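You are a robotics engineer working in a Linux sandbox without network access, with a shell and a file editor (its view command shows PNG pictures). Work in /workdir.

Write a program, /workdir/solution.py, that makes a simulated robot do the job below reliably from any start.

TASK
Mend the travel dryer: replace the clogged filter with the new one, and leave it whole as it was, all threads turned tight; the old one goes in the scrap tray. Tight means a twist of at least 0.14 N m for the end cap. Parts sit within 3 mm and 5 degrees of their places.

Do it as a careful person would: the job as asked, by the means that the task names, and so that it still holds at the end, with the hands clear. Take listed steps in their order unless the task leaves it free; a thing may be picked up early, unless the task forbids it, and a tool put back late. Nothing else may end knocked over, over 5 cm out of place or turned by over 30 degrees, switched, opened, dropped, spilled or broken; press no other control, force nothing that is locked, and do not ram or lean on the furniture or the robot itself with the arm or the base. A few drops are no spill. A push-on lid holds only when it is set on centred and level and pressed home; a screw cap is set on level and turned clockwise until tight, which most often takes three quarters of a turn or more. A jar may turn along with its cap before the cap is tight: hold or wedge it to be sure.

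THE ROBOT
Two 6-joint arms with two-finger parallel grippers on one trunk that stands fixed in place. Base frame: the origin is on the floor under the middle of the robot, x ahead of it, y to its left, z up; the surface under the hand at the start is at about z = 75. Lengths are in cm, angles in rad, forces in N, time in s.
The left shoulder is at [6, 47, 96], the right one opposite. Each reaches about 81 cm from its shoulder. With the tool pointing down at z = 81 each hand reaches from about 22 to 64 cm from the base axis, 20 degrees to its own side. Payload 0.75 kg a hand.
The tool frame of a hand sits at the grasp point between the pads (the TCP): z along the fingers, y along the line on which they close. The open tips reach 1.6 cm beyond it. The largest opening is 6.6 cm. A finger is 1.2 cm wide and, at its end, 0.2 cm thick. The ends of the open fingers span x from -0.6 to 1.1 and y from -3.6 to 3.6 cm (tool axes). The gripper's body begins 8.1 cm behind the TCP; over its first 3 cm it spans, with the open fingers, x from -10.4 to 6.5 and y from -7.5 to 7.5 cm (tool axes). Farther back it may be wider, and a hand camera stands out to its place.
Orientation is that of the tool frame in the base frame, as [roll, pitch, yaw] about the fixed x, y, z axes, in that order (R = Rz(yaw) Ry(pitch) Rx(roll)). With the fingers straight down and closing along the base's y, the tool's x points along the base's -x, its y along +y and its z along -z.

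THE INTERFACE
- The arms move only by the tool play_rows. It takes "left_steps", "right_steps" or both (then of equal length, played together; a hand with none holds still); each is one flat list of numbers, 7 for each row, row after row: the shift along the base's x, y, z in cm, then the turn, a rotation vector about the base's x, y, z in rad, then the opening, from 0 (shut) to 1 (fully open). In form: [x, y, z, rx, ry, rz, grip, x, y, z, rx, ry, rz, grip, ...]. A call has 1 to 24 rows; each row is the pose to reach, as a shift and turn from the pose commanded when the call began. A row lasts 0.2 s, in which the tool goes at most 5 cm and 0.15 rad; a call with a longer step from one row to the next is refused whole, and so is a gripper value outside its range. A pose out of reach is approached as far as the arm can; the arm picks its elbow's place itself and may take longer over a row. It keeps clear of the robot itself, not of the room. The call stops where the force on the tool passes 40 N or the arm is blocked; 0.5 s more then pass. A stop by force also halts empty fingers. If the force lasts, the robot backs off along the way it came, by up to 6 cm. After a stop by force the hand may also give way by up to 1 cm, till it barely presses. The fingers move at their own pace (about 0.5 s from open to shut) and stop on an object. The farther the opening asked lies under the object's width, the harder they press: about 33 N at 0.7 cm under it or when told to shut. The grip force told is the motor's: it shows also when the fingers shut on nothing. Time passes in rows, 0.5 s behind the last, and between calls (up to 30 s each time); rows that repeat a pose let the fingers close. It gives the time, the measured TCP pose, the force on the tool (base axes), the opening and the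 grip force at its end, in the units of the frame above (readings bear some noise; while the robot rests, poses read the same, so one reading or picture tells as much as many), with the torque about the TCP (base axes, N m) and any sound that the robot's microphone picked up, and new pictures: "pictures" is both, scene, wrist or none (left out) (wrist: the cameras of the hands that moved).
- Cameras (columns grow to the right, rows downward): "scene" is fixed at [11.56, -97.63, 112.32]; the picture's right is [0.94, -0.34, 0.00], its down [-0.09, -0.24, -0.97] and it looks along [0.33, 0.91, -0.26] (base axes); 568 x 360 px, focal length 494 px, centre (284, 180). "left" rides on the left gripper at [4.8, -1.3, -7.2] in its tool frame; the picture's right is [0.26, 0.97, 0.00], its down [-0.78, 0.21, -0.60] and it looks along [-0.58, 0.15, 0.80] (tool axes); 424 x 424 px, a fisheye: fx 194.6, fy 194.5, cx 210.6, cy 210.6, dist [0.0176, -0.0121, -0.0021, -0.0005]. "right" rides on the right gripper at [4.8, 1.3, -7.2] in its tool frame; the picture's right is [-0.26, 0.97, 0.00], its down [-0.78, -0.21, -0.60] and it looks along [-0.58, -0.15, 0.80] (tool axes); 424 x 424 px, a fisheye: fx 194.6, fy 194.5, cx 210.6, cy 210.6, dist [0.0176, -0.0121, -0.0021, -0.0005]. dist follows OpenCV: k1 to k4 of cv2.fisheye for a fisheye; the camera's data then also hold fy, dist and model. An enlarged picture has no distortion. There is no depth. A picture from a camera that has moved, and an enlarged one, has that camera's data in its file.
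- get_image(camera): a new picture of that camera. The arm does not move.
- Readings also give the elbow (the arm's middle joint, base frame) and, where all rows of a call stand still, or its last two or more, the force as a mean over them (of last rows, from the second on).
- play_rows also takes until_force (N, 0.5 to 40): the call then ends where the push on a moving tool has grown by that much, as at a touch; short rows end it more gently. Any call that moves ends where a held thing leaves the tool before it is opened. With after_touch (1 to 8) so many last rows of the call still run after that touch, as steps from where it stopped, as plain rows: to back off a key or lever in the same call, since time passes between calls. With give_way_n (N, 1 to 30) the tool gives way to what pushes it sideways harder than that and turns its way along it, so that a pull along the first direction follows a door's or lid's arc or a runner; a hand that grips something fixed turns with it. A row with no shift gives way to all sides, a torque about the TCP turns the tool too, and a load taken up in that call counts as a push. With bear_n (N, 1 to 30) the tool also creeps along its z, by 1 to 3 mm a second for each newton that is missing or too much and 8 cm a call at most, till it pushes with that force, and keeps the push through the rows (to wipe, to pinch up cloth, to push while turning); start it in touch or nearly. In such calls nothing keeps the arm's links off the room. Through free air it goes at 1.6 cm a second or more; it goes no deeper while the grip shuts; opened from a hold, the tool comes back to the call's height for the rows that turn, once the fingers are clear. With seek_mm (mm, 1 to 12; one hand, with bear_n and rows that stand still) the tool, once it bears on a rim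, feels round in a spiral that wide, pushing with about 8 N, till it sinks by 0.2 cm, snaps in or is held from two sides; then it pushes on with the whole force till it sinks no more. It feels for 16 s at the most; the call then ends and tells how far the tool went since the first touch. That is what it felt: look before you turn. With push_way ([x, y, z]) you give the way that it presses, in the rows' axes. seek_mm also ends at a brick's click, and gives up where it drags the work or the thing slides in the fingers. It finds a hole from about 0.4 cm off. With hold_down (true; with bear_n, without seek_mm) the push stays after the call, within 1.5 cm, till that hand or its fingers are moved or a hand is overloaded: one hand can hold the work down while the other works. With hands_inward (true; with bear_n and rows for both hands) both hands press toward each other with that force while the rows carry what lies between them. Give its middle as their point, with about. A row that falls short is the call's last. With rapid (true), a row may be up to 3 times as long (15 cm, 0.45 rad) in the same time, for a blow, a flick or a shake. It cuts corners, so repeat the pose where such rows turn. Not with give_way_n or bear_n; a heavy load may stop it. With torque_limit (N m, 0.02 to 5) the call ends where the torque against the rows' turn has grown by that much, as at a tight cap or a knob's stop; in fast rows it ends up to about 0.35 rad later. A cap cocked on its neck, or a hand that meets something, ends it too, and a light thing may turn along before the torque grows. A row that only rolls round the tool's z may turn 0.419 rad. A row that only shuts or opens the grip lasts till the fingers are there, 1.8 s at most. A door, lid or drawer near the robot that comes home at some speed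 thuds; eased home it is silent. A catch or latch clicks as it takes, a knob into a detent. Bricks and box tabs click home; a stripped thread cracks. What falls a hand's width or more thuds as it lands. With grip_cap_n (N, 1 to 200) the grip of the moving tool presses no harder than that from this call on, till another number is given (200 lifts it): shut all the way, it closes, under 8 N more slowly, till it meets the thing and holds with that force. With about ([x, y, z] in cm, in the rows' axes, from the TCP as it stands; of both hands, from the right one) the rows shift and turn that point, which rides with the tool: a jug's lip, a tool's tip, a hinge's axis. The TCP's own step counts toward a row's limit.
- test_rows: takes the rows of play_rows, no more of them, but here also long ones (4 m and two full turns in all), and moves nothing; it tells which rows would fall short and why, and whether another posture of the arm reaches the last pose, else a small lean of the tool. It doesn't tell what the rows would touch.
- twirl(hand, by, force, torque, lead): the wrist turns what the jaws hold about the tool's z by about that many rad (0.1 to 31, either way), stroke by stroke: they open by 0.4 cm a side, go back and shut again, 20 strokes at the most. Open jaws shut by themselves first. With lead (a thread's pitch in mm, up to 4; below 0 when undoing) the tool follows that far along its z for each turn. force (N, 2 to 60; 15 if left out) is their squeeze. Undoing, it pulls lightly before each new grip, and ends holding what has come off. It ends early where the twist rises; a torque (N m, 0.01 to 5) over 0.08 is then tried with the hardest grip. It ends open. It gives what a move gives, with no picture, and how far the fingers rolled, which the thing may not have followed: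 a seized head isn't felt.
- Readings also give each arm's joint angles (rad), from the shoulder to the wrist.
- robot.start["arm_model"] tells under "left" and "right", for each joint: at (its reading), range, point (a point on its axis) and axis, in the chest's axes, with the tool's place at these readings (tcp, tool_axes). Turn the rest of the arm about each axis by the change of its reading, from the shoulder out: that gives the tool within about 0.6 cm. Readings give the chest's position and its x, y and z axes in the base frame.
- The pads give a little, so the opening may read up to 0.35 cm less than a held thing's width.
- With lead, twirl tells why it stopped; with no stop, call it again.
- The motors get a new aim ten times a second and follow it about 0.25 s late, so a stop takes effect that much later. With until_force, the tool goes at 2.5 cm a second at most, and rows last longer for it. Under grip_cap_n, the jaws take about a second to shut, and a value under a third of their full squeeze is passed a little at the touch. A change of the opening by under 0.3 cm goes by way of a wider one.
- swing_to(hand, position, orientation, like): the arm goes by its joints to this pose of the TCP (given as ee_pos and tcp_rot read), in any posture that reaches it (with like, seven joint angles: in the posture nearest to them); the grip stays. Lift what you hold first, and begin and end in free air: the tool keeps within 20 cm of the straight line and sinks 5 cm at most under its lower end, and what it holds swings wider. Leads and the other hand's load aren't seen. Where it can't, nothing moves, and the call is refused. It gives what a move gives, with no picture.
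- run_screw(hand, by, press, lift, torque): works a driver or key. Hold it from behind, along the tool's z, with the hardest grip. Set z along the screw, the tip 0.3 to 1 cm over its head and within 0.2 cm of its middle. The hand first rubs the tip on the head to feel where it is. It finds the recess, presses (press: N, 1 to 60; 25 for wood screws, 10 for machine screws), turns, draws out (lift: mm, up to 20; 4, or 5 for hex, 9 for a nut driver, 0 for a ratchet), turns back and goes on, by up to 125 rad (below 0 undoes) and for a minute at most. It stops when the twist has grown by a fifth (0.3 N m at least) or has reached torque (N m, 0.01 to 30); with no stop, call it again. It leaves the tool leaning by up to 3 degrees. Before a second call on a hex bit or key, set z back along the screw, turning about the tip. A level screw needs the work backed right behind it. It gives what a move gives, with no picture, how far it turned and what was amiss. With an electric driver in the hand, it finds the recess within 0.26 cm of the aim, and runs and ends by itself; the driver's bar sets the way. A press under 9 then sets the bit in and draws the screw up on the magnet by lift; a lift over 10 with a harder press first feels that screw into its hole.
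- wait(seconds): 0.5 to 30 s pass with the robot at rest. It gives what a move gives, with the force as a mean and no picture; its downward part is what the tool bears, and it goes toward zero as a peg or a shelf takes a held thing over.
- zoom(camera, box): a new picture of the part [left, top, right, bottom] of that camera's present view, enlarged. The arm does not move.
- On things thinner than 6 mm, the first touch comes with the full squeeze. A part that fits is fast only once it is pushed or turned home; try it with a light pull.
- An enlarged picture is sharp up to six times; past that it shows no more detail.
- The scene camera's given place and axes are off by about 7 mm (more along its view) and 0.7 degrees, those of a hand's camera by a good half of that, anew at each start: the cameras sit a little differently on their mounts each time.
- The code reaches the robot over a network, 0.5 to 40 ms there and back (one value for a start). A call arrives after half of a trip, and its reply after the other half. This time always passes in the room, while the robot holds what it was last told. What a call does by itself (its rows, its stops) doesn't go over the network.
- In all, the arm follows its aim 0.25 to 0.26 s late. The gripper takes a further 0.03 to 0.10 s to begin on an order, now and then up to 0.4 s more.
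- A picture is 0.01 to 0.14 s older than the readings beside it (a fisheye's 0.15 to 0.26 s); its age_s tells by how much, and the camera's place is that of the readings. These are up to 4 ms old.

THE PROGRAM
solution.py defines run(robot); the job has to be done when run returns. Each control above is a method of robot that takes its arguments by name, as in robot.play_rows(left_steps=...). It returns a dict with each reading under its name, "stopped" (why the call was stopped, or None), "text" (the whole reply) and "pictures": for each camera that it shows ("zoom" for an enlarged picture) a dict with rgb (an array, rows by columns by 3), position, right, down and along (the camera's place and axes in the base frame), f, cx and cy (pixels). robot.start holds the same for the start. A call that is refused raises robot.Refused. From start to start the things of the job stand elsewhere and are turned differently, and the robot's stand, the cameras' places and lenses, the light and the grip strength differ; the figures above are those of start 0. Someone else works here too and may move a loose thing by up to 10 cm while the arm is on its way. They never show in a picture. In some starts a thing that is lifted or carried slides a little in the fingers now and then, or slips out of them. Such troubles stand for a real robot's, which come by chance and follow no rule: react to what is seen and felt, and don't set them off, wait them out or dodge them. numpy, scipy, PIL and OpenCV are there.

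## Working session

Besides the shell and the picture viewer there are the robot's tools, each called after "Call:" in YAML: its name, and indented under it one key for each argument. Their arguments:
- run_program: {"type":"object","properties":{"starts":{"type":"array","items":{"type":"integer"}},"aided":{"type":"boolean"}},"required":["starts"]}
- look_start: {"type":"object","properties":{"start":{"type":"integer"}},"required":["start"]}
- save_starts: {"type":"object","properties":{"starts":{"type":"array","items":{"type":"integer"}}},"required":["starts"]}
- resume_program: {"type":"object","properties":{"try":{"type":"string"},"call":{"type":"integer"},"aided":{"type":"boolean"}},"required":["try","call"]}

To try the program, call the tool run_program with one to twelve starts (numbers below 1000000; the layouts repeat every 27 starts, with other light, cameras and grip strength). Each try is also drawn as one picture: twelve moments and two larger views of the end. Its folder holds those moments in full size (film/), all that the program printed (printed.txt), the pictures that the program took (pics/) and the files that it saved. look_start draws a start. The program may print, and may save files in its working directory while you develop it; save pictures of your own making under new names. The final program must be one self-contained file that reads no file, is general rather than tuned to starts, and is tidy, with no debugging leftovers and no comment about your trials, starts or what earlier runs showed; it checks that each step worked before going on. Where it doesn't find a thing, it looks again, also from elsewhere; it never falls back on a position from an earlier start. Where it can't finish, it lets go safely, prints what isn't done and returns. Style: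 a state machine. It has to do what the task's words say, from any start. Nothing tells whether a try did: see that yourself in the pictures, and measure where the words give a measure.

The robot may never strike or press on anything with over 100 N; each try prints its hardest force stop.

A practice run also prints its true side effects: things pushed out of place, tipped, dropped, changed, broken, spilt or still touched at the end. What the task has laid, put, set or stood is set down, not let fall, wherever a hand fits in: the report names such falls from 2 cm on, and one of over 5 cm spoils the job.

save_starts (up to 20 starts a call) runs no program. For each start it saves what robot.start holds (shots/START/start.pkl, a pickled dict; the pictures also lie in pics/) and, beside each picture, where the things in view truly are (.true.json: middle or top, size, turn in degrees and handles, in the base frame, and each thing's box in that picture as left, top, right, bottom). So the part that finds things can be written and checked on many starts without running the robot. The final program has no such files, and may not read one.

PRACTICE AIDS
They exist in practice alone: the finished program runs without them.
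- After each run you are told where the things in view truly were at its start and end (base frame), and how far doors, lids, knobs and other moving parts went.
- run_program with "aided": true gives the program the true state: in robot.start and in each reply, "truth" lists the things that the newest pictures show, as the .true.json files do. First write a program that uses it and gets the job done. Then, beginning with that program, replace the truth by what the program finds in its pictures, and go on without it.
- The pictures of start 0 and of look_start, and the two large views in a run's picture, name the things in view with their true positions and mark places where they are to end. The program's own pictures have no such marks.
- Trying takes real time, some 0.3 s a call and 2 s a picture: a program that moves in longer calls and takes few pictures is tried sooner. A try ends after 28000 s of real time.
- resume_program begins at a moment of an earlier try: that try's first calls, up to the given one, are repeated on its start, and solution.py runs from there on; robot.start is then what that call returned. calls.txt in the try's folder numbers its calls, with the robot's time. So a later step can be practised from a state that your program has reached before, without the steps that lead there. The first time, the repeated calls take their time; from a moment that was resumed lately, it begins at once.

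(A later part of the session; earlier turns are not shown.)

```bash
cd /workdir && cat src/d_*.py src/e_*.py src/f_*.py
```

```text
def facing(picture, edges, least):
    """The edges whose outer side is turned toward the camera."""
    return edges.only((unit(picture.place - edges.points) * edges.outward).sum(1) > least)


def uncovered(picture, edges, *bodies):
    for corners in bodies:
        edges = edges.only(~overlaps(picture, edges.points, corners))
    return edges


class Thing:
    """Something to be seen. Its corners and edges are given about its own origin and axes.
    It counts as seen where the share `sure` of its edges is found. Edges that a first fit
    has missed are sought again within each of its `reaches`."""

    sure = 0.5
    reaches = ()
    colour = None
    corners = None

    def corners_at(self, position, rotation=LEVEL):
        return position + self.corners @ rotation.T

    def edges(self, picture, position, rotation):
        raise NotImplementedError


class Part(Thing):
    """A round part, with its origin in the middle of its top.

    seat: how far its top lies over the dryer's neck when it is in place.
    entry: how far its foot is over the neck where its close fit begins.
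    bite: how far the fingertips reach down its side.
    aim: how well the fingers must be centred on it.  circle: the radius of its clearest rim.
    """

    aim, entry, sure = 0.2, 0.0, 0.6

    def __init__(self, name, radius, height, chamfer, seat, bite):
        self.name, self.radius, self.circle, self.height = name, radius, radius - chamfer / 2, height
        self.seat, self.bite = seat, bite
        self.corners = turned_shape([(radius - chamfer, 0), (radius, chamfer), (radius, height)])


class Filter(Part):
    """A pleated drum between two discs; the foot of one that stands in the neck is hidden."""

    TOP = turned_shape([(1.98, 0), (2.1, 0.12), (2.1, 0.4)])

    def __init__(self, name, steps=(0.12, 2.6, 2.88)):
        super().__init__(name, 2.1, 3.0, 0.12, seat=1.6, bite=1.25)
        self.steps = Edges.joined([rim(2.1, depth, 0, 2 + group, 96) for group, depth in enumerate(steps)])

    def edges(self, picture, position, rotation):
        return Edges.joined([outline(picture, position + self.TOP @ rotation.T, 0),
                             facing(picture, rim(1.98, 0, 0, 1, 30).placed(position, rotation), -0.3),
                             facing(picture, self.steps.placed(position, rotation), 0.05)])


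class Cage(Part):
    entry = 1.6

    def __init__(self):
        super().__init__("mesh cage", 2.4, 1.9, 0.1, seat=1.9, bite=1.45)

    def edges(self, picture, position, rotation):
        return Edges.joined([outline(picture, self.corners_at(position, rotation), 0),
                             facing(picture, rim(2.3, 0, 0, 1).placed(position, rotation), -0.3),
                             facing(picture, rim(2.4, 0.11, 0, 2).placed(position, rotation), 0.05)])


class Cap(Part):
    aim = 0.13
    SLOTS = Edges.joined([rim(radius + side * 0.105, 0, side, count=60)
                          for radius in (0.814, 1.267, 1.72, 2.174) for side in (-1, 1)])

    def __init__(self):
        super().__init__("end cap", 2.95, 3.4, 0.25, seat=2.4, bite=2.4)

    def edges(self, picture, position, rotation):
        return self.SLOTS.placed(position, rotation)


class Bore(Thing):
    """The mouth of the empty neck."""

    name, circle, seat, sure = "empty neck", 2.17, 0.0, 0.6
    corners = turned_shape([(3.0, 0)])

    def edges(self, picture, position, rotation):
        return rim(self.circle, 0, 1).placed(position, rotation)


class Collar(Thing):
    """The line under the neck at which the teal body begins."""

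    name, colour = "dryer's neck", "teal"
    corners = turned_shape([(3.2, 0), (3.2, 4)], 24)

    def __init__(self, count):
        self.count = count

    def edges(self, picture, position, rotation):
        arc = facing(picture, rim(3.03, 1.4, 1, 2, self.count).placed(position, rotation), 0.03)
        return Edges(arc.points, arc.along, -rotation[:, 2], arc.sign, arc.group)


def handle_shape(depth):
    angles = np.linspace(0, 2 * math.pi, 32, endpoint=False)
    section = np.column_stack([np.cos(angles), np.sin(angles)])
    section /= (np.abs(section) ** 2.6).sum(1, keepdims=True) ** (1 / 2.6)
    return np.vstack([np.column_stack([np.full(32, out), section * size - [0, depth]])
                      for out, size in ((2.6, [1.46, 1.9]), (13.1, [1.53, 1.86]), (13.6, [1.03, 1.36]))])


class Dryer(Thing):
    """The teal body, with its origin on top of the neck and its x along the handle."""

    name, colour, height, sure = "dryer", "teal", 16.8, 0.45
    reaches = (2.5, 1.5, 0.6)
    HANDLE_DEPTH = 4.75
    HANDLE = handle_shape(HANDLE_DEPTH)
    BARREL = turned_shape([(2.97, 1.45), (3.1, 3.0), (3.1, 6.5), (2.8, 9.0), (2.5, 11.8)], 40)
    TOP = turned_shape([(2.95, -2.4), (3.0, 1.45)], 24)
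    corners = np.vstack([HANDLE, BARREL])

    def edges(self, picture, position, rotation):
        handle, barrel, top = (position + body @ rotation.T for body in (self.HANDLE, self.BARREL, self.TOP))
        return Edges.joined([uncovered(picture, outline(picture, handle, -1, 0, 70), barrel, top),
                             uncovered(picture, outline(picture, barrel, -1, 1, 70), handle, top),
                             uncovered(picture, Collar(40).edges(picture, position, rotation), handle)])

    def guesses(self, picture, count=3):
        """The places and turns that lay its body best on what is teal in the picture."""
        teal = cv2.GaussianBlur(np.float32(picture.tinted("teal").grey > 85), (0, 0), 1.5)
        places = level_grid([34, 5, TABLE + self.height], 32, 1.0).reshape(-1, 3)
        places = places[(places[:, 0] > 15) & (places[:, 0] < 52)]
        toward = unit((picture.place - places) * [1, 1, 0])

        def teal_at(*points):
            pixels = picture.project(np.stack(points, 1))
            return (picture.sample(pixels, teal) * picture.shows(pixels)).sum(1)

        barrel = teal_at(*(places + 2.2 * toward - depth * UP for depth in (3, 6, 9))) - 2 * teal_at(places)
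        places, barrel = places[barrel > -0.5], barrel[barrel > -0.5]
        yaws = np.radians(np.arange(0, 360, 8))
        inside = np.array([[out, 0, -self.HANDLE_DEPTH] for out in (4.3, 8.5, 10, 11.5, 12.7)])
        outside = np.array([[out, side, -self.HANDLE_DEPTH]
                            for out, side in ((9, 3.2), (9, -3.2), (12, 3.2), (12, -3.2), (15.5, 0))])
        scores = np.column_stack([barrel + teal_at(*(places + point for point in inside @ turn(UP * yaw).T))
                                  - teal_at(*(places + point for point in outside @ turn(UP * yaw).T)) for yaw in yaws])
        for _ in range(count):
            place, yaw = np.unravel_index(scores.argmax(), scores.shape)
            if scores[place, yaw] > 3.5:
                yield places[place], yaws[yaw]
            scores[np.linalg.norm(places - places[place], axis=1) < 4] = 0


class Tray(Thing):
    """The red tray, with its origin in the middle of its floor and its x along its length."""

    name, colour, height = "scrap tray", "red", 0.4
    corners = np.vstack([rim(1.2, depth, 0, count=24).points + [x * (5.3 - inset), y * (3.8 - inset), 0]
                         for x in (-1, 1) for y in (-1, 1) for depth, inset in ((-2.4, 0), (0.4, 0.4))])

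    def edges(self, picture, position, rotation):
        return outline(picture, self.corners_at(position, rotation), -1)

    def guesses(self, picture):
        """The poses of red patches of its size."""
        grid = level_grid([35, -18, TABLE + 1.8], 32, 4)
        pixels = picture.project(grid)
        red = (picture.sample(pixels, picture.tinted("red").grey) > 110) & picture.shows(pixels) & (grid[..., 0] < 62)
        count, labels = cv2.connectedComponents(np.uint8(red))
        for label in range(1, count):
            middle, (length, width), angle = cv2.minAreaRect(np.float32(grid[labels == label][:, :2]))
            if 70 < length * width < 260:
                yield at_height(middle, TABLE + self.height), turn(UP * math.radians(angle + 90 * (width > length)))


CAP, CAGE, OLD_FILTER, NEW_FILTER = Cap(), Cage(), Filter("clogged filter"), Filter("new filter")
SEATED_FILTER = Filter("filter in the neck", steps=(0.12,))
BORE, COLLAR, DRYER, TRAY = Bore(), Collar(180), Dryer(), Tray()


def measure(picture, thing, position, rotation, across, trust, covers=(), deep=None):
    """Fits a thing that lies within `across` of a pose, and within `deep` along the line of
    sight; `covers` are bodies that may hide it."""
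    picture = picture.tinted(thing.colour) if thing.colour else picture

    def edges_at(position, rotation):
        edges = uncovered(picture, thing.edges(picture, position, rotation), *covers)
        return edges.only(picture.shows(picture.project(edges.points)))

    spacing = max(0.06, across / 9)
    edges, best = edges_at(position, rotation), Fit(position, rotation)
    if len(edges.sign) < 12:
        return best
    shifts = shift_grid(picture, position, across, across if deep is None else deep, spacing)
    for tried, shift in enumerate(best_shifts(picture, edges, shifts, spacing, 16)):
        fit = fit_edges(picture, edges_at, position, rotation, shift, max(0.15, 1.5 * spacing), trust)
        best = max(best, fit, key=lambda fit: fit.merit)
        if tried >= 3 and best.share > 0.75:
            break
    for reach in thing.reaches:
        fit = fit_edges(picture, edges_at, best.position, best.rotation, np.zeros(3), reach, trust)
        best = max(best, fit, key=lambda fit: fit.merit)
    return best


def finger_edges(opening):
    """The straight edges of both fingers' outlines, in the tool frame."""
    lines = (([-2.347, 0.576, -4.0], [-0.273, 0.002, 1.779], 16, [0, -1, 0]),
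             ([-0.19, 0.002, 1.782], [0.42, 0.005, 1.806], 6, [0, -1, 0]),
             ([0.784, 0.366, 1.4], [1.312, 1.481, -1.2], 14, [0, 1, 1]))
    parts = []
    for side in (1, -1):
        for first, last, count, outward in lines:
            first, last, mirror = np.array(first), np.array(last), np.array([1, side, 1])
            points = first + (last - first) * np.linspace(0.05, 0.95, count)[:, None] + [0, opening / 2, 0]
            parts.append(Edges(points * mirror, unit(last - first) * mirror, outward * mirror, 1, len(parts)))
    return Edges.joined(parts)


def finger_shapes(opening):
    """Corners of both fingers, in the tool frame."""
    sections = ((1.8, -0.3, 0.45, 0.0, 0.25), (1.4, -0.45, 0.8, 0.0, 0.4), (-4.0, -2.4, 1.8, 0.0, 2.7))
    corners = np.array([[x, y + opening / 2, z]
                        for z, *xs, inner, outer in sections for x in xs for y in (inner, outer)])
    return [corners, corners * [1, -1, 1]]


class Eye:
    """A hand's camera. Its pictures are placed in the base frame by the arm's readings."""

    def __init__(self, link, arm):
        self.link, self.arm = link, arm
        self.lens = Picture(link.robot.start["pictures"][arm.side])
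        self.place = (self.lens.place - arm.position) @ arm.rotation
        self.axes = turn(turn_vector(arm.rotation.T @ self.lens.axes))

    def placed(self, data):
        rotation = self.arm.rotation
        return Picture(data, self.arm.position + rotation @ self.place, rotation @ self.axes)

    def look(self):
        return self.placed(self.link.call("get_image", camera=self.arm.side)["pictures"][self.arm.side])

    def look_at(self, points, margin=8):
        """The most detailed picture that holds these points."""
        pixels = self.placed(self.lens.data).project(np.asarray(points))
        low, high = pixels.min(0), pixels.max(0)
        half = min(140, max(36, (high - low).max() / 2 + margin))
        middle = np.clip((low + high) / 2, half, np.array(self.lens.grey.shape[::-1]) - half)
        box = [int(value) for value in (*(middle - half), *(middle + half))]
        data = self.link.call("zoom", camera=self.arm.side, box=box)["pictures"]["zoom"]
        return self.placed(data) if data["f"] > self.lens.focal[0] else self.look()

    def calibrate(self):
        """Corrects the camera's place on the hand by where the fingers appear."""
        position, rotation = self.arm.position, self.arm.rotation
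        fingers = finger_edges(self.arm.opening)
        edges = fingers.placed(position, rotation)
        picture = self.look_at(edges.points, 22)
        shift, = best_shifts(picture, edges, shift_grid(picture, position, 1.0, 1.8, 0.1), 0.1, 1)
        fit = fit_edges(picture, fingers.placed, position, rotation, shift, 0.15, [0.5] * 3 + [0.006] * 3)
        if fit.share < 0.8 or min(fit.shares.values()) < 0.4:
            return False
        self.place = (picture.place - fit.position) @ fit.rotation
        self.axes = fit.rotation.T @ picture.axes
        return True


class Hand(Arm):
    """An arm with its camera and the part that it holds. The two arms' readings disagree by a
    centimetre or more, so each hand keeps its own idea of where the dryer's neck is."""

    SQUEEZE = 32
    BALLS = np.array([[0, 3.6, 0.9, 0.8], [-0.3, 4.2, -1.8, 1.5], [-0.5, 4.8, -5.3, 2.2], [0, 5.3, -9.8, 2.3],
                      [0, 1.8, -9.8, 2.5], [-8.2, 0.8, -10.2, 2.2], [-4.5, 0, -11.5, 2.0], [4.8, 1.3, -8.2, 1.7],
                      [0, 0, -14.5, 3.0], [0, 0, -19.0, 3.5]])
    BALLS = np.vstack([BALLS, BALLS * [1, -1, 1, 1]])

    def __init__(self, link, side):
        super().__init__(link, side)
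        self.eye = Eye(link, self)
        self.outward = np.array([0.0, math.copysign(1.0, self.shoulder[1]), 0.0])
        self.rest_position = np.array([30.0, 0.0, 107.0]) + 32 * self.outward
        self.load, self.load_position, self.load_rotation = None, None, None
        self.neck = None

    def play(self, rows, **options):
        reply = super().play(rows, **options)
        if self.load and self.opening < 2 * self.load.radius - 1.0:
            part, self.load = self.load, None
            raise Trouble(f"the {part.name} slipped out of the {self.side} hand")
        return reply

    def balls(self, position, rotation):
        """Middles and radii of balls that fill the hand and its load at this pose."""
        balls = self.BALLS
        if self.load:
            middle = self.load_position - self.load_rotation[:, 2] * self.load.height / 2
            balls = np.vstack([balls, [*middle, self.load.radius]])
        return position + balls[:, :3] @ rotation.T, balls[:, 3]

    def load_pose(self):
        return self.position + self.rotation @ self.load_position, self.rotation @ self.load_rotation

    def load_foot(self):
        top, rotation = self.load_pose()
        return top - self.load.height * rotation[:, 2]

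    def covers(self):
        """The bodies that stand in the camera's way."""
        bodies = [self.position + corners @ self.rotation.T for corners in finger_shapes(self.opening)]
        return bodies + [self.load.corners_at(*self.load_pose())] if self.load else bodies

    @property
    def camera(self):
        return self.position + self.rotation @ self.eye.place

    def picture_of(self, corners, across):
        return self.eye.look_at(corners, 4 + across * self.eye.lens.focal[0] / norm(corners.mean(0) - self.camera))

    def see(self, thing, position, across=0.6, tilt=0.04, deep=None, rotation=LEVEL):
        """The pose of a round thing that stands about where it is expected; None if it doesn't."""
        picture = self.picture_of(thing.corners_at(position, rotation), across)
        fit = measure(picture, thing, position, rotation, across, (1, 1, 1, tilt, tilt, 1e-4), self.covers(), deep)
        return fit if fit.share > thing.sure else None

    def see_dryer(self, neck, yaw, across):
        """The pose of the dryer near this one; None if it isn't there."""
        picture, fits = self.picture_of(DRYER.corners_at(neck, turn(UP * yaw)), across), []
        for by in (0, -0.15, 0.15, -0.33, 0.33):
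            fit = measure(picture, DRYER, neck + 5 * (heading(yaw) - heading(yaw + by)), turn(UP * (yaw + by)),
                          across, (1.5, 1.5, 1.5, 0.05, 0.05, 0.15), self.covers())
            handle, barrel, collar = (fit.shares.get(group, 0) for group in range(3))
            if fit.share > DRYER.sure and handle > 0.4 and barrel + collar > 0.6:
                fits.append(fit)
            if len(fits) >= 2:
                break
        return max(fits, key=lambda fit: fit.merit, default=None)

    def see_circle(self, thing, middle, lean=12):
        """Looks closely whether a circle at a thing's level is that thing, leaning by no more
        than so many degrees; returns its pose if so."""
        deep = 0.5 + 0.05 * norm(middle - self.camera)
        fit = self.see(thing, middle, 0.45, 0.08, deep)
        return fit if fit and fit.lean < lean and abs(fit.position[2] - middle[2]) < deep else None

    def find(self, thing, position, extent, picture=None, lean=12):
        """The pose of a round thing within `extent` of a point; None if it isn't there."""
        for middle, clearness in find_circles(picture or self.eye.look(), position, extent, thing.circle, 3):
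            fit = clearness > 0.25 and self.see_circle(thing, middle, lean)
            if fit:
                return fit
        return None

    def level_by(self, fit, gain=1.0):
        """Corrects the hand's rotation by a thing that is upright, and returns the thing's position."""
        change = turn(gain * swing(fit.axis, UP))
        self.correction = change @ self.correction
        return self.position + change @ (fit.position - self.position)

    def upright(self):
        """The nearest rotation with the fingers straight down."""
        return turn(swing(-self.rotation[:, 2], UP)) @ self.rotation

    @staticmethod
    def grip_position(part, top, rotation):
        """Where the TCP goes for the fingertips to reach down the part's sides by its bite.
        Leaning fingers stay higher and reach past its middle."""
        ahead = rotation[:, 2] * [1, 1, 0]
        return top + ahead - (part.bite - 0.7 * norm(ahead)) * UP - 1.75 * rotation[:, 2]

    def close_in(self, part, top, rotation):
        """Lowers the open fingers round a part, looking again at each step; returns its top."""
        for height in (part.bite + 0.9, 0.0):
            for _ in range(3):
                aim = self.grip_position(part, top, rotation) + height * UP
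                self.move(aim, rotation, 0.12, pace=0.5 if height == 0 else 1.5, tries=1)
                fit = self.see(part, top)
                if not fit:
                    raise Trouble(f"the {part.name} is not under the {self.side} hand")
                top = self.level_by(fit, 0.6 if height else 0.0)
                miss = self.grip_position(part, top, rotation) + height * UP - self.position
                if norm(miss[:2]) < part.aim + 0.03 * height and abs(miss[2]) < (0.7 if height else 0.2):
                    break
        return top

    def clasp(self, part, top, rotation=LEVEL):
        """Shuts the fingers on a part and notes how it lies in them."""
        self.set_opening(0, grip_cap_n=self.SQUEEZE)
        if abs(self.opening - 2 * part.radius + 0.17) > 0.3:
            raise Trouble(f"the {self.side} hand did not get hold of the {part.name}")
        self.load = part
        self.load_position = (top - self.position) @ self.rotation * [1, 0, 1]
        self.load_rotation = self.rotation.T @ rotation

    def check_load(self, picture=None, showing=None):
        """Looks how the part lies in the fingers now: it may have slid or tipped between them."""
        part, (position, rotation), fits = showing or self.load, self.load_pose(), []
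        picture = picture or self.picture_of(part.corners_at(position, rotation), 1.2)
        for slide, tip, across in ((0, 0, 0.5), (0.6, 0, 1.4), (0.4, 0.25, 1.2), (0.4, -0.25, 1.2)):
            fits.append(measure(picture, part, position - slide * UP, turn(tip * self.rotation[:, 1]) @ rotation,
                                across, (1, 1, 1, 0.15, 0.15, 1e-4), self.covers()[:2]))
            if fits[-1].share > 0.75:
                break
        fit = max(fits, key=lambda fit: fit.merit)
        if fit.share < part.sure:
            return False
        self.load_position = (fit.position - self.position) @ self.rotation
        self.load_rotation = self.rotation.T @ fit.rotation
        return True

    def load_is_home(self):
        """Whether the load is down in its place on the dryer."""
        top = self.load_pose()[0]
        return apart(top, self.neck) < 1.0 and top[2] - self.neck[2] < self.load.seat + 0.85

    def pose_for_load(self, foot, rotation):
        """The tool's pose, near this rotation, at which its load stands upright on a point."""
        rotation = turn(swing(rotation @ self.load_rotation[:, 2], UP)) @ rotation
        return foot + self.load.height * UP - rotation @ self.load_position, rotation

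    def bear_down(self, force, rows=10):
        return self.stand(rows, bear_n=force, push_way=[0, 0, -1])

    def let_go(self):
        """Opens the fingers and lifts them clear of what they held."""
        part, self.load = self.load, None
        self.set_opening(2 * part.radius + 1.8)
        self.glide(self.position + (part.bite + 1.2) * UP, self.rotation, pace=0.8)
        self.grip = 1.0
```

```bash
cd /workdir && cat src/g_*.py src/h_*.py
```

```text
class Bench:
    """Both hands and what is known of the things on the table: ways, views and searches."""

    def __init__(self, robot):
        self.link = Link(robot)
        self.left, self.right = Hand(self.link, "left"), Hand(self.link, "right")
        self.handle_yaw, self.tray = None, None
        self.neck_height, self.level_at_neck = TABLE + DRYER.height, LEVEL
        self.on_table = {}

    def obstacles(self, hand, but=None):
        """Balls that fill what this hand must keep clear of."""
        other = self.right if hand is self.left else self.left
        balls = [np.column_stack(other.balls(other.position, other.rotation))]
        if hand.neck is not None:
            balls += [[*hand.neck - depth * UP, 3.2] for depth in (0.3, 3, 6, 9, 12)]
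            balls += [[*hand.neck - 19 * UP, 6.3]]
            balls += [[*hand.neck - 4.5 * UP + out * heading(self.handle_yaw), 2.1] for out in (5, 7.5, 10, 12.3)]
        balls += [[*top - UP * part.height / 2, part.radius + 0.3]
                  for part, top in self.on_table.items() if part is not but]
        return np.vstack(balls)

    def clearance(self, hand, poses, but=None):
        obstacles, least = self.obstacles(hand, but), math.inf
        for pose in poses:
            middles, radii = hand.balls(*pose)
            gaps = np.linalg.norm(middles[:, None] - obstacles[:, :3], axis=-1) - radii[:, None] - obstacles[:, 3]
            least = min(least, gaps.min())
        return least

    def travel(self, hand, position, rotation):
        """Goes to a pose by the lowest way that is clear."""
        start, goal = (hand.position, hand.rotation), (position, hand.eased(position, rotation))
        needed = min(3.0, self.clearance(hand, [start, goal]) - 0.3)
        for height in (0, 86, 92, 97, 101, 105, 109):
            way = [(at_height(place, height), hand.eased(at_height(place, height), turned))
                   for place, turned in (start, goal) if place[2] < height] + [goal]
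            poses = [(a + part * (b - a), turn(part * turn_vector(after @ before.T)) @ before)
                     for (a, before), (b, after) in zip([start] + way, way) for part in np.linspace(0, 1, 16)]
            if self.clearance(hand, poses) > needed:
                break
        for pose in way:
            hand.move(*pose, within=1.0)

    def rest(self, hand):
        self.travel(hand, hand.rest_position, TOOL_DOWN)

    def calibrate(self, hand):
        """Calibrates a camera, trying its fingers against several backgrounds."""
        for yaw, lean, out in ((0, 0.7, 0), (0, 1.0, 0), (-0.4, 0.85, 3), (0.4, 0.85, 3), (0, 0.5, 5)):
            hand.move([32 + out, 0, 110] + 21 * hand.outward, pointing(yaw, lean), 1.5)
            if hand.eye.calibrate():
                return
        raise Trouble(f"the {hand.side} camera does not make out its fingers")

    def views(self, hand, target):
        """Takes the hand to one place after another from which it sees the table round a point."""
        for x, out, z in ((-1, 9, 109), (9, 14, 108), (-1, -3, 110), (4, 24, 108), (12, 4, 104)):
            aside = np.clip(hand.outward @ target + out, 4, 55) * hand.outward
            self.travel(hand, aside + [np.clip(target[0] + x, 28, 44), 0, z], TOOL_DOWN)
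            yield hand.eye.look()

    def find_dryer(self):
        hand = self.left
        for picture in self.views(hand, [31, 9, TABLE] if hand.neck is None else hand.neck):
            for guess in DRYER.guesses(picture):
                fit = hand.see_dryer(*guess, 2.2)
                if fit and abs(fit.position[2] - TABLE - DRYER.height) < 2.5:
                    hand.neck = self.right.neck = at_height(fit.position, TABLE + DRYER.height)
                    self.handle_yaw = bearing(fit.rotation[:, 0])
                    return
        raise Trouble("the dryer is not to be seen standing on the table")

    def note_neck(self, neck):
        """Keeps the neck's height and the left hand's lean over it, for use when no part shows them."""
        self.left.neck, self.neck_height, self.level_at_neck = neck, neck[2], self.left.correction

    def topmost(self):
        """What is uppermost on the dryer, and its pose."""
        hand = self.left
        hand.correction, hand.neck = self.level_at_neck, at_height(hand.neck, self.neck_height)
        things = [thing for thing in (CAP, CAGE, BORE, SEATED_FILTER) if thing not in self.on_table]
        for offset, raised in (([-1, 0, 7.5], 0), ([0, 3, 7.5], 0), ([-1, 0, 9], 1.5), ([0, 3, 10], 3.0)):
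            self.travel(hand, hand.neck + offset, TOOL_DOWN)
            picture, found, best = hand.eye.look(), None, Fit(hand.neck, LEVEL)
            for thing in things:
                if best.share < 0.8 and not (raised and thing is BORE):
                    fit = hand.find(thing, hand.neck + (thing.seat + raised) * UP, 3.0, picture, lean=30)
                    found, best = (thing, fit) if fit and fit.share > best.share else (found, best)
            if found:
                hand.neck = at_height(best.position, self.neck_height)
                return found, best
        raise Trouble("the top of the dryer is not to be made out")

    def find_tray(self):
        hand = self.right
        for picture in self.views(hand, [35, -18, TABLE] if self.tray is None else self.tray):
            if self.see_tray(picture):
                return
        raise Trouble("the scrap tray is not to be seen")

    def see_tray(self, picture):
        for guess in TRAY.guesses(picture):
            fit = measure(picture, TRAY, *guess, 1.2, (1.5, 1.5, 1.0, 0.02, 0.02, 0.15), self.right.covers())
            if fit.share > TRAY.sure:
                self.tray = fit.position
                return True
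        return False

    def spot_part(self, hand, picture, part):
        """Looks for a part that stands on the table in this picture."""
        others = [top for other, top in self.on_table.items() if other is not part]
        area = [34, 0, TABLE + part.height] + 16 * hand.outward
        for middle, clearness in find_circles(picture, area, 34, part.circle, 6):
            if clearness > 0.45 and 18 < middle[0] < 58 and apart(middle, hand.neck) > 7:
                fit = hand.see_circle(part, middle)
                if fit and all(apart(fit.position, top) > 3 for top in others):
                    self.on_table[part] = at_height(fit.position, middle[2])
                    return True
        return False

    def find_part(self, hand, part):
        for picture in self.views(hand, self.on_table.get(part, hand.neck + 14 * hand.outward)):
            if self.spot_part(hand, picture, part):
                return
        raise Trouble(f"the {part.name} is not to be seen standing on the table")

    def free_spot(self):
        """The handiest place on the bare mat to the left of the dryer."""
        hand, ground = self.left, at_height(self.left.neck, TABLE)
        self.travel(hand, np.array([44.0, min(ground[1] + 19, 38.0), 102.0]), TOOL_DOWN)
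        picture, grid = hand.eye.look(), level_grid([34, ground[1] + 18, TABLE], 24, 2)
        pixels = picture.project(grid)
        colours = picture.sample(pixels, cv2.GaussianBlur(picture.rgb, (0, 0), 1.0))
        grey = colours.mean(-1)
        mat = np.median(grey[np.linalg.norm(grid - ground - [2, 14, 0], axis=-1) < 9])
        strange = (grey > 1.7 * mat + 10) | (grey < 0.4 * mat) | (np.ptp(colours, axis=-1) > 0.3 * grey + 8)
        clutter = cv2.blur(np.float32(strange | ~picture.shows(pixels)), (21, 21), borderType=cv2.BORDER_REPLICATE)
        cost = 60 * clutter + 0.2 * np.linalg.norm(grid - ground - [0, 17, 0], axis=-1)
        too_near = [27.5 - grid[..., 0], grid[..., 0] - 41, ground[1] + 8 - grid[..., 1]]
        for place, distance in [(ground, 14.0)] + [(top, 9.5) for top in self.on_table.values()]:
            too_near.append(distance - np.linalg.norm(grid[..., :2] - place[:2], axis=-1))
        cost += 2 * np.maximum(0, too_near).sum(0)
        return grid.reshape(-1, 3)[cost.argmin()]

    def grip_rotation(self, hand, part, top):
        """The most upright grip on a part that is within reach and clear of other things, and its clearance."""
        choices = []
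        for lean in (0.0, 0.35, 0.55, 0.7, 0.85):
            for swivel in np.radians(np.arange(-84, 85, 12)):
                yaw = bearing(top - hand.shoulder) + swivel
                rotation = pointing(yaw, lean)
                poses = [(hand.grip_position(part, top, rotation) + height * UP, rotation) for height in (0, 3, 6)]
                if hand.stretch(*poses[1]) < hand.WRIST_REACH + 0.5:
                    room = min(2.0, self.clearance(hand, poses, part))
                    cost = 3 * lean + 0.4 * abs(swivel if lean else yaw) + (hand.strain(*poses[0]) if lean else 0)
                    choices.append((room - cost, yaw, lean, room))
        if not choices:
            raise Trouble(f"the {part.name} is out of the {hand.side} hand's reach")
        _, yaw, lean, room = max(choices)
        return pointing(yaw, lean), room

    def setting_rotation(self, hand, foot):
        """The rotation for standing the load on a point that keeps the hand clear of other things."""
        choices = []
        for swivel in np.radians(np.arange(-84, 85, 12)):
            yaw = bearing(foot - hand.shoulder) + swivel
            rotation = turn(UP * (yaw - bearing(-hand.rotation[:, 0]))) @ hand.rotation
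            poses = [hand.pose_for_load(foot + height * UP, rotation) for height in (0, 3, 6)]
            cost = 0.4 * abs(swivel) + max(hand.strain(*pose) for pose in poses)
            choices.append((min(3.0, self.clearance(hand, poses)) - cost, yaw, rotation))
        return max(choices)[2]


class Worker(Bench):
    """The moves that the job is made of."""

    PITCH = 0.3
    STROKE = 2.85
    TIGHT = 0.14
    WRIST_FRICTION = 0.14

    def __init__(self, robot):
        super().__init__(robot)
        self.holding, self.way_back = False, []

    def hold_poses(self, rotation_in_handle):
        """The right hand's poses far from the handle, near it and on it."""
        frame = turn(UP * self.handle_yaw)
        rotation, above = frame @ rotation_in_handle, frame @ np.cross([1, 0, 0], -rotation_in_handle[:, 1])
        grip = self.right.neck + frame @ [11.3, 0, -DRYER.HANDLE_DEPTH] + 0.3 * above
        return [(grip + back * frame[:, 0] + up * above, rotation) for back, up in ((7, 9), (2, 6), (0, 0))]

    def hold_grip(self):
        """A grip on the handle that the right arm reaches, and the arm's posture in front of it."""
        hand = self.right
        for lean, roll in ((1.15, 0), (1.15, 0.3), (1.15, -0.3), (1.1, 0.55), (1.1, -0.55), (1.0, 0.8), (1.0, -0.8)):
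            grip = turn([roll, 0, 0]) @ pointing(math.pi, lean)
            poses = self.hold_poses(grip)
            postures = [hand.posture(*poses[0], wrist)
                        for wrist in ((0, -0.8), (1.2, -0.8), (-1.2, -0.8), (1.2, 1), (-1.2, 1))]
            postures = [angles for angles in postures if angles is not None and abs(angles[5]) < 2.4]
            if postures and all(hand.stretch(*pose) < hand.WRIST_REACH for pose in poses):
                return grip, min(postures, key=lambda angles: norm(angles - hand.angles))
        raise Trouble("the handle is out of the right hand's reach")

    def sight_dryer(self, across, gain=1.0):
        """Looks where the dryer stands as the right hand has it, and levels that hand by it."""
        hand = self.right
        fit = hand.see_dryer(hand.neck, self.handle_yaw, across)
        if not fit:
            raise Trouble("the dryer is not in front of the right hand")
        hand.neck, self.handle_yaw = hand.level_by(fit, gain), bearing(fit.rotation[:, 0])

    def hold(self):
        """The right hand takes the handle's end, well away from the switch."""
        hand = self.right
        if self.holding:
            return
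        if self.left.position[1] < self.left.neck[1] + 13:
            self.rest(self.left)
        self.rest(hand)
        hand.neck = self.left.neck
        grip, posture = self.hold_grip()
        hand.swing_to(*self.hold_poses(grip)[0], posture)
        self.way_back = self.hold_poses(grip)[:1]
        for step, across in enumerate((3.0, 1.0)):
            hand.move(*self.hold_poses(grip)[step], within=0.6)
            self.sight_dryer(across, 0.5 if step else 1.0)
        self.way_back = self.hold_poses(grip)[1::-1]
        hand.move(*self.hold_poses(grip)[2], within=0.15, pace=1.0, tries=3)
        hand.set_opening(0, grip_cap_n=200)
        self.holding = True
        if not 2.7 < hand.opening < 3.7:
            raise Trouble("the right hand did not get hold of the handle")

    def release(self):
        hand = self.right
        if self.way_back:
            hand.set_opening(FULL_OPENING)
            self.holding = False
            while self.way_back:
                hand.move(*self.way_back.pop(0), within=1.0, pace=1.5)
            hand.swing_to(hand.rest_position, TOOL_DOWN, hand.posture(hand.rest_position, TOOL_DOWN))

    def come_over(self, hand, part, top):
        """Brings the open hand over a part; returns the grip's rotation."""
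        rotation, room = self.grip_rotation(hand, part, top)
        if room < 1.0 and self.holding and top[2] < TABLE + 8:
            self.rest(hand)
            self.release()
            rotation, _ = self.grip_rotation(hand, part, top)
        self.travel(hand, hand.grip_position(part, top, rotation) + (part.bite + 4.5) * UP, rotation)
        return rotation

    def see_on_dryer(self, hand, part):
        """The pose of the dryer's topmost part. The right hand goes by the teal body to find it."""
        body = hand is self.right and hand.see_dryer(hand.neck, self.handle_yaw, 3.0)
        if body:
            sight = body.position - hand.camera
            neck = hand.camera + sight * (hand.neck[2] - hand.camera[2]) / sight[2]
            fit = hand.see(part, neck + part.seat * UP, 0.9, 0.08, 1.4)
            if fit:
                return fit
        return hand.find(part, hand.neck + part.seat * UP, 4.0)

    def over_dryer(self, hand, part):
        """Brings the open hand over the dryer's topmost part; returns its top and the grip's rotation."""
        rotation = self.come_over(hand, part, hand.neck + part.seat * UP)
        for step in ([0, 0, 0], [-2.5, 0, 0], [2.5, 2.5, 1.5]):
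            hand.move(hand.position + step, hand.eased(hand.position + step, rotation), within=1.0)
            fit = self.see_on_dryer(hand, part)
            if fit:
                top = hand.level_by(fit)
                hand.neck = at_height(top, hand.neck[2])
                return top, rotation
        raise Trouble(f"the {part.name} is not where it was")

    def grip_on_dryer(self, hand, part, showing):
        top = hand.close_in(showing, *self.over_dryer(hand, showing))
        hand.neck = top - part.seat * UP
        hand.clasp(part, top)

    def lift_off(self, hand, beneath):
        """Lifts the load, which may slide in the fingers, till its foot is clear of the thing beneath it."""
        start, top = hand.position, hand.neck + beneath.seat * UP
        for _ in range(4):
            rise = max(0.5, top[2] + 2.2 - hand.load_foot()[2])
            stopped = hand.glide(hand.position + rise * UP, hand.rotation, pace=0.4)["stopped"]
            hand.check_load()
            clear = hand.load_foot()[2] > top[2] + 1.2
            if clear or stopped:
                break
        if clear and not self.holding:
            left_behind = hand.see(beneath, top, 1.0)
            clear = left_behind and left_behind.position[2] < top[2] + 1.2
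        if not clear:
            hand.move(start, hand.rotation, within=0.3, pace=0.4, tries=2)
            raise Trouble(f"the {hand.load.name} does not come off the dryer")

    def lift_from_table(self, hand, part):
        for look_round in (part not in self.on_table, True, True):
            if look_round:
                self.find_part(hand, part)
            rotation = self.come_over(hand, part, self.on_table[part])
            fit = hand.find(part, self.on_table[part], 4.0)
            if fit:
                break
        else:
            raise Trouble(f"the {part.name} is not where it was seen")
        top = self.on_table[part] = hand.level_by(fit)
        hand.clasp(part, hand.close_in(part, top, rotation))
        del self.on_table[part]
        hand.glide(hand.position + 3.5 * UP, rotation, pace=1.0, settle=1)

    def set_down(self, hand, foot):
        """Stands the load on a surface; returns where its top is then."""
        rotation = self.setting_rotation(hand, foot)
        self.travel(hand, *hand.pose_for_load(foot + 4.0 * UP, rotation))
        hand.check_load()
        hand.move(*hand.pose_for_load(foot + 1.3 * UP, rotation), within=0.4, pace=1.0)
        hand.bear_down(4)
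        top = hand.load_pose()[0]
        hand.let_go()
        return top

    def park(self):
        part = self.left.load
        self.on_table[part] = self.set_down(self.left, self.free_spot())

    def see_neck(self, across, showing=None):
        """Sees the left hand's load and the neck in one picture; False if the neck doesn't show."""
        hand = self.left
        corners = np.vstack([hand.load.corners_at(*hand.load_pose()), COLLAR.corners_at(hand.neck)])
        picture = hand.picture_of(corners, across - 0.5)
        if not (hand.check_load(picture, showing) or hand.check_load(None, showing)):
            raise Trouble(f"the {hand.load.name} does not lie in the fingers as it should")
        fit = measure(picture, COLLAR, hand.neck, LEVEL, across, (2, 2, 0.02, 1e-4, 1e-4, 1e-4), hand.covers(), 0)
        if fit.share > COLLAR.sure:
            hand.neck = at_height(fit.position, self.neck_height)
        return fit.share > COLLAR.sure

    def foot_from_neck(self, showing=None):
        """The way from the neck to the foot of the left hand's load, as seen now."""
        if not self.see_neck(0.8, showing):
            raise Trouble("the dryer's neck is lost from sight")
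        return self.left.load_foot() - self.left.neck

    def hover(self, height):
        """Carries the load to a place over the dryer from which the neck shows beside it."""
        hand = self.left
        hand.correction, hand.neck = self.level_at_neck, at_height(hand.neck, self.neck_height)
        for ahead in (0.0, 1.6, -1.6):
            pose = hand.pose_for_load(hand.neck + [ahead, 0, height], TOOL_DOWN)
            self.travel(hand, *pose)
            hand.move(*pose, within=0.4, tries=1)
            if self.see_neck(2.2):
                return
        raise Trouble("the dryer's neck is not to be seen")

    def line_up(self, height, within):
        """Brings the load's foot onto the dryer's axis, this high over the neck."""
        hand = self.left
        for _ in range(4):
            hand.glide(*hand.pose_for_load(hand.neck + height * UP, TOOL_DOWN), pace=0.8)
            if norm(self.foot_from_neck()[:2]) < within:
                return

    def put_on_dryer(self):
        """Sets the left hand's load in its place on the dryer, and keeps hold of it."""
        hand, part = self.left, self.left.load
        showing = SEATED_FILTER if isinstance(part, Filter) else part
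        beneath = {SEATED_FILTER: BORE, CAGE: SEATED_FILTER, CAP: CAGE}[showing]
        self.hold()
        self.hover(beneath.seat + 3.0)
        self.line_up(beneath.seat + 1.2, 0.2 if beneath.seat > part.entry else 0.8)
        for _ in range(5):
            self.line_up(part.entry + 0.4, 0.11)
            hand.glide(*hand.pose_for_load(hand.neck + (part.entry - 0.8) * UP, TOOL_DOWN), pace=0.15)
            entered = self.foot_from_neck(showing)[2] < part.entry - 0.15
            if entered and degrees_between(hand.load_pose()[1][:, 2], UP) < 5:
                hand.bear_down(5)
                if hand.load_is_home():
                    return
            hand.glide(hand.position + UP, hand.rotation, pace=0.4)
        raise Trouble(f"the {part.name} does not go into its place")

    def reseat(self, part, showing, fit):
        """Lifts a part that lies askew on the dryer, and sets it in its place."""
        hand = self.left
        for height in (5.0, 2.5, 2.0, 0.0, 0.0):
            rotation = turn(swing(UP, fit.axis)) @ TOOL_DOWN
            hand.move(fit.position + (height + 1.9 - part.bite) * fit.axis, rotation, 0.12, pace=0.8, tries=2)
            fit = hand.see(showing, fit.position, 0.8, 0.08, rotation=fit.rotation)
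            if not fit:
                raise Trouble(f"the {part.name} is not under the left hand")
        hand.clasp(part, fit.position, fit.rotation)
        hand.glide(hand.position + 1.7 * (fit.axis + UP), hand.rotation, pace=0.4)
        self.put_on_dryer()
        hand.let_go()

    def sits_right(self, part):
        """Looks whether the topmost part sits level and all the way down."""
        fit = self.left.see(part, self.left.neck + part.seat * UP, tilt=0.15)
        return fit and fit.lean < 4.5 and fit.position[2] - self.neck_height - part.seat < 0.3

    def take_cap(self, top, angle):
        """Grips the cap on the dryer with the wrist rolled to this angle."""
        hand = self.left
        hand.roll_to(angle)
        hand.clasp(CAP, hand.close_in(CAP, top, hand.upright()))

    def turn_cap(self, by, **options):
        """Turns the held cap counterclockwise, following its thread; False if the turn was stopped."""
        hand = self.left
        position, rotation = hand.position, hand.upright()
        for angle in np.linspace(0, by, math.ceil(abs(by) / 1.45) + 1)[1:]:
            rise = self.PITCH * angle / (2 * math.pi)
            if hand.glide(position + rise * UP, turn(angle * UP) @ rotation, settle=1, **options)["stopped"]:
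                return False
        return True

    def cap_is_tight(self):
        """Turns on degree by degree and feels whether the cap stands a twist well over the one asked for."""
        for _ in range(14):
            self.left.play([np.r_[0, 0, 0, -0.015 * UP]] * 2)
            if self.left.reading("torque")[2] > 2 * self.TIGHT + self.WRIST_FRICTION:
                return True
        return False

    def cap_comes_off(self):
        """Lifts the cap, and feels by the hand on the handle whether the dryer stays behind."""
        hand, start, held = self.left, self.left.position, self.right.position
        hand.glide(start + 2.2 * UP, hand.rotation, pace=0.25)
        if (hand.position - start)[2] - (self.right.position - held)[2] > 1.1:
            return True
        hand.move(start, hand.rotation, within=0.1, pace=0.25, tries=2)
        return False

    def draw_cap(self):
        """Undoes the cap by a stroke under a light pull, so that it rises where its thread ends."""
        hand, start = self.left, self.left.position
        for _ in range(8):
            reply = hand.glide(at_height(start, hand.position[2]), turn(self.STROKE / 4 * UP) @ hand.upright(),
                               settle=0, bear_n=1, push_way=[0, 0, 1], torque_limit=0.45)
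            if reply["stopped"] or hand.position[2] > start[2] + 0.7:
                break
        return self.cap_comes_off()
```

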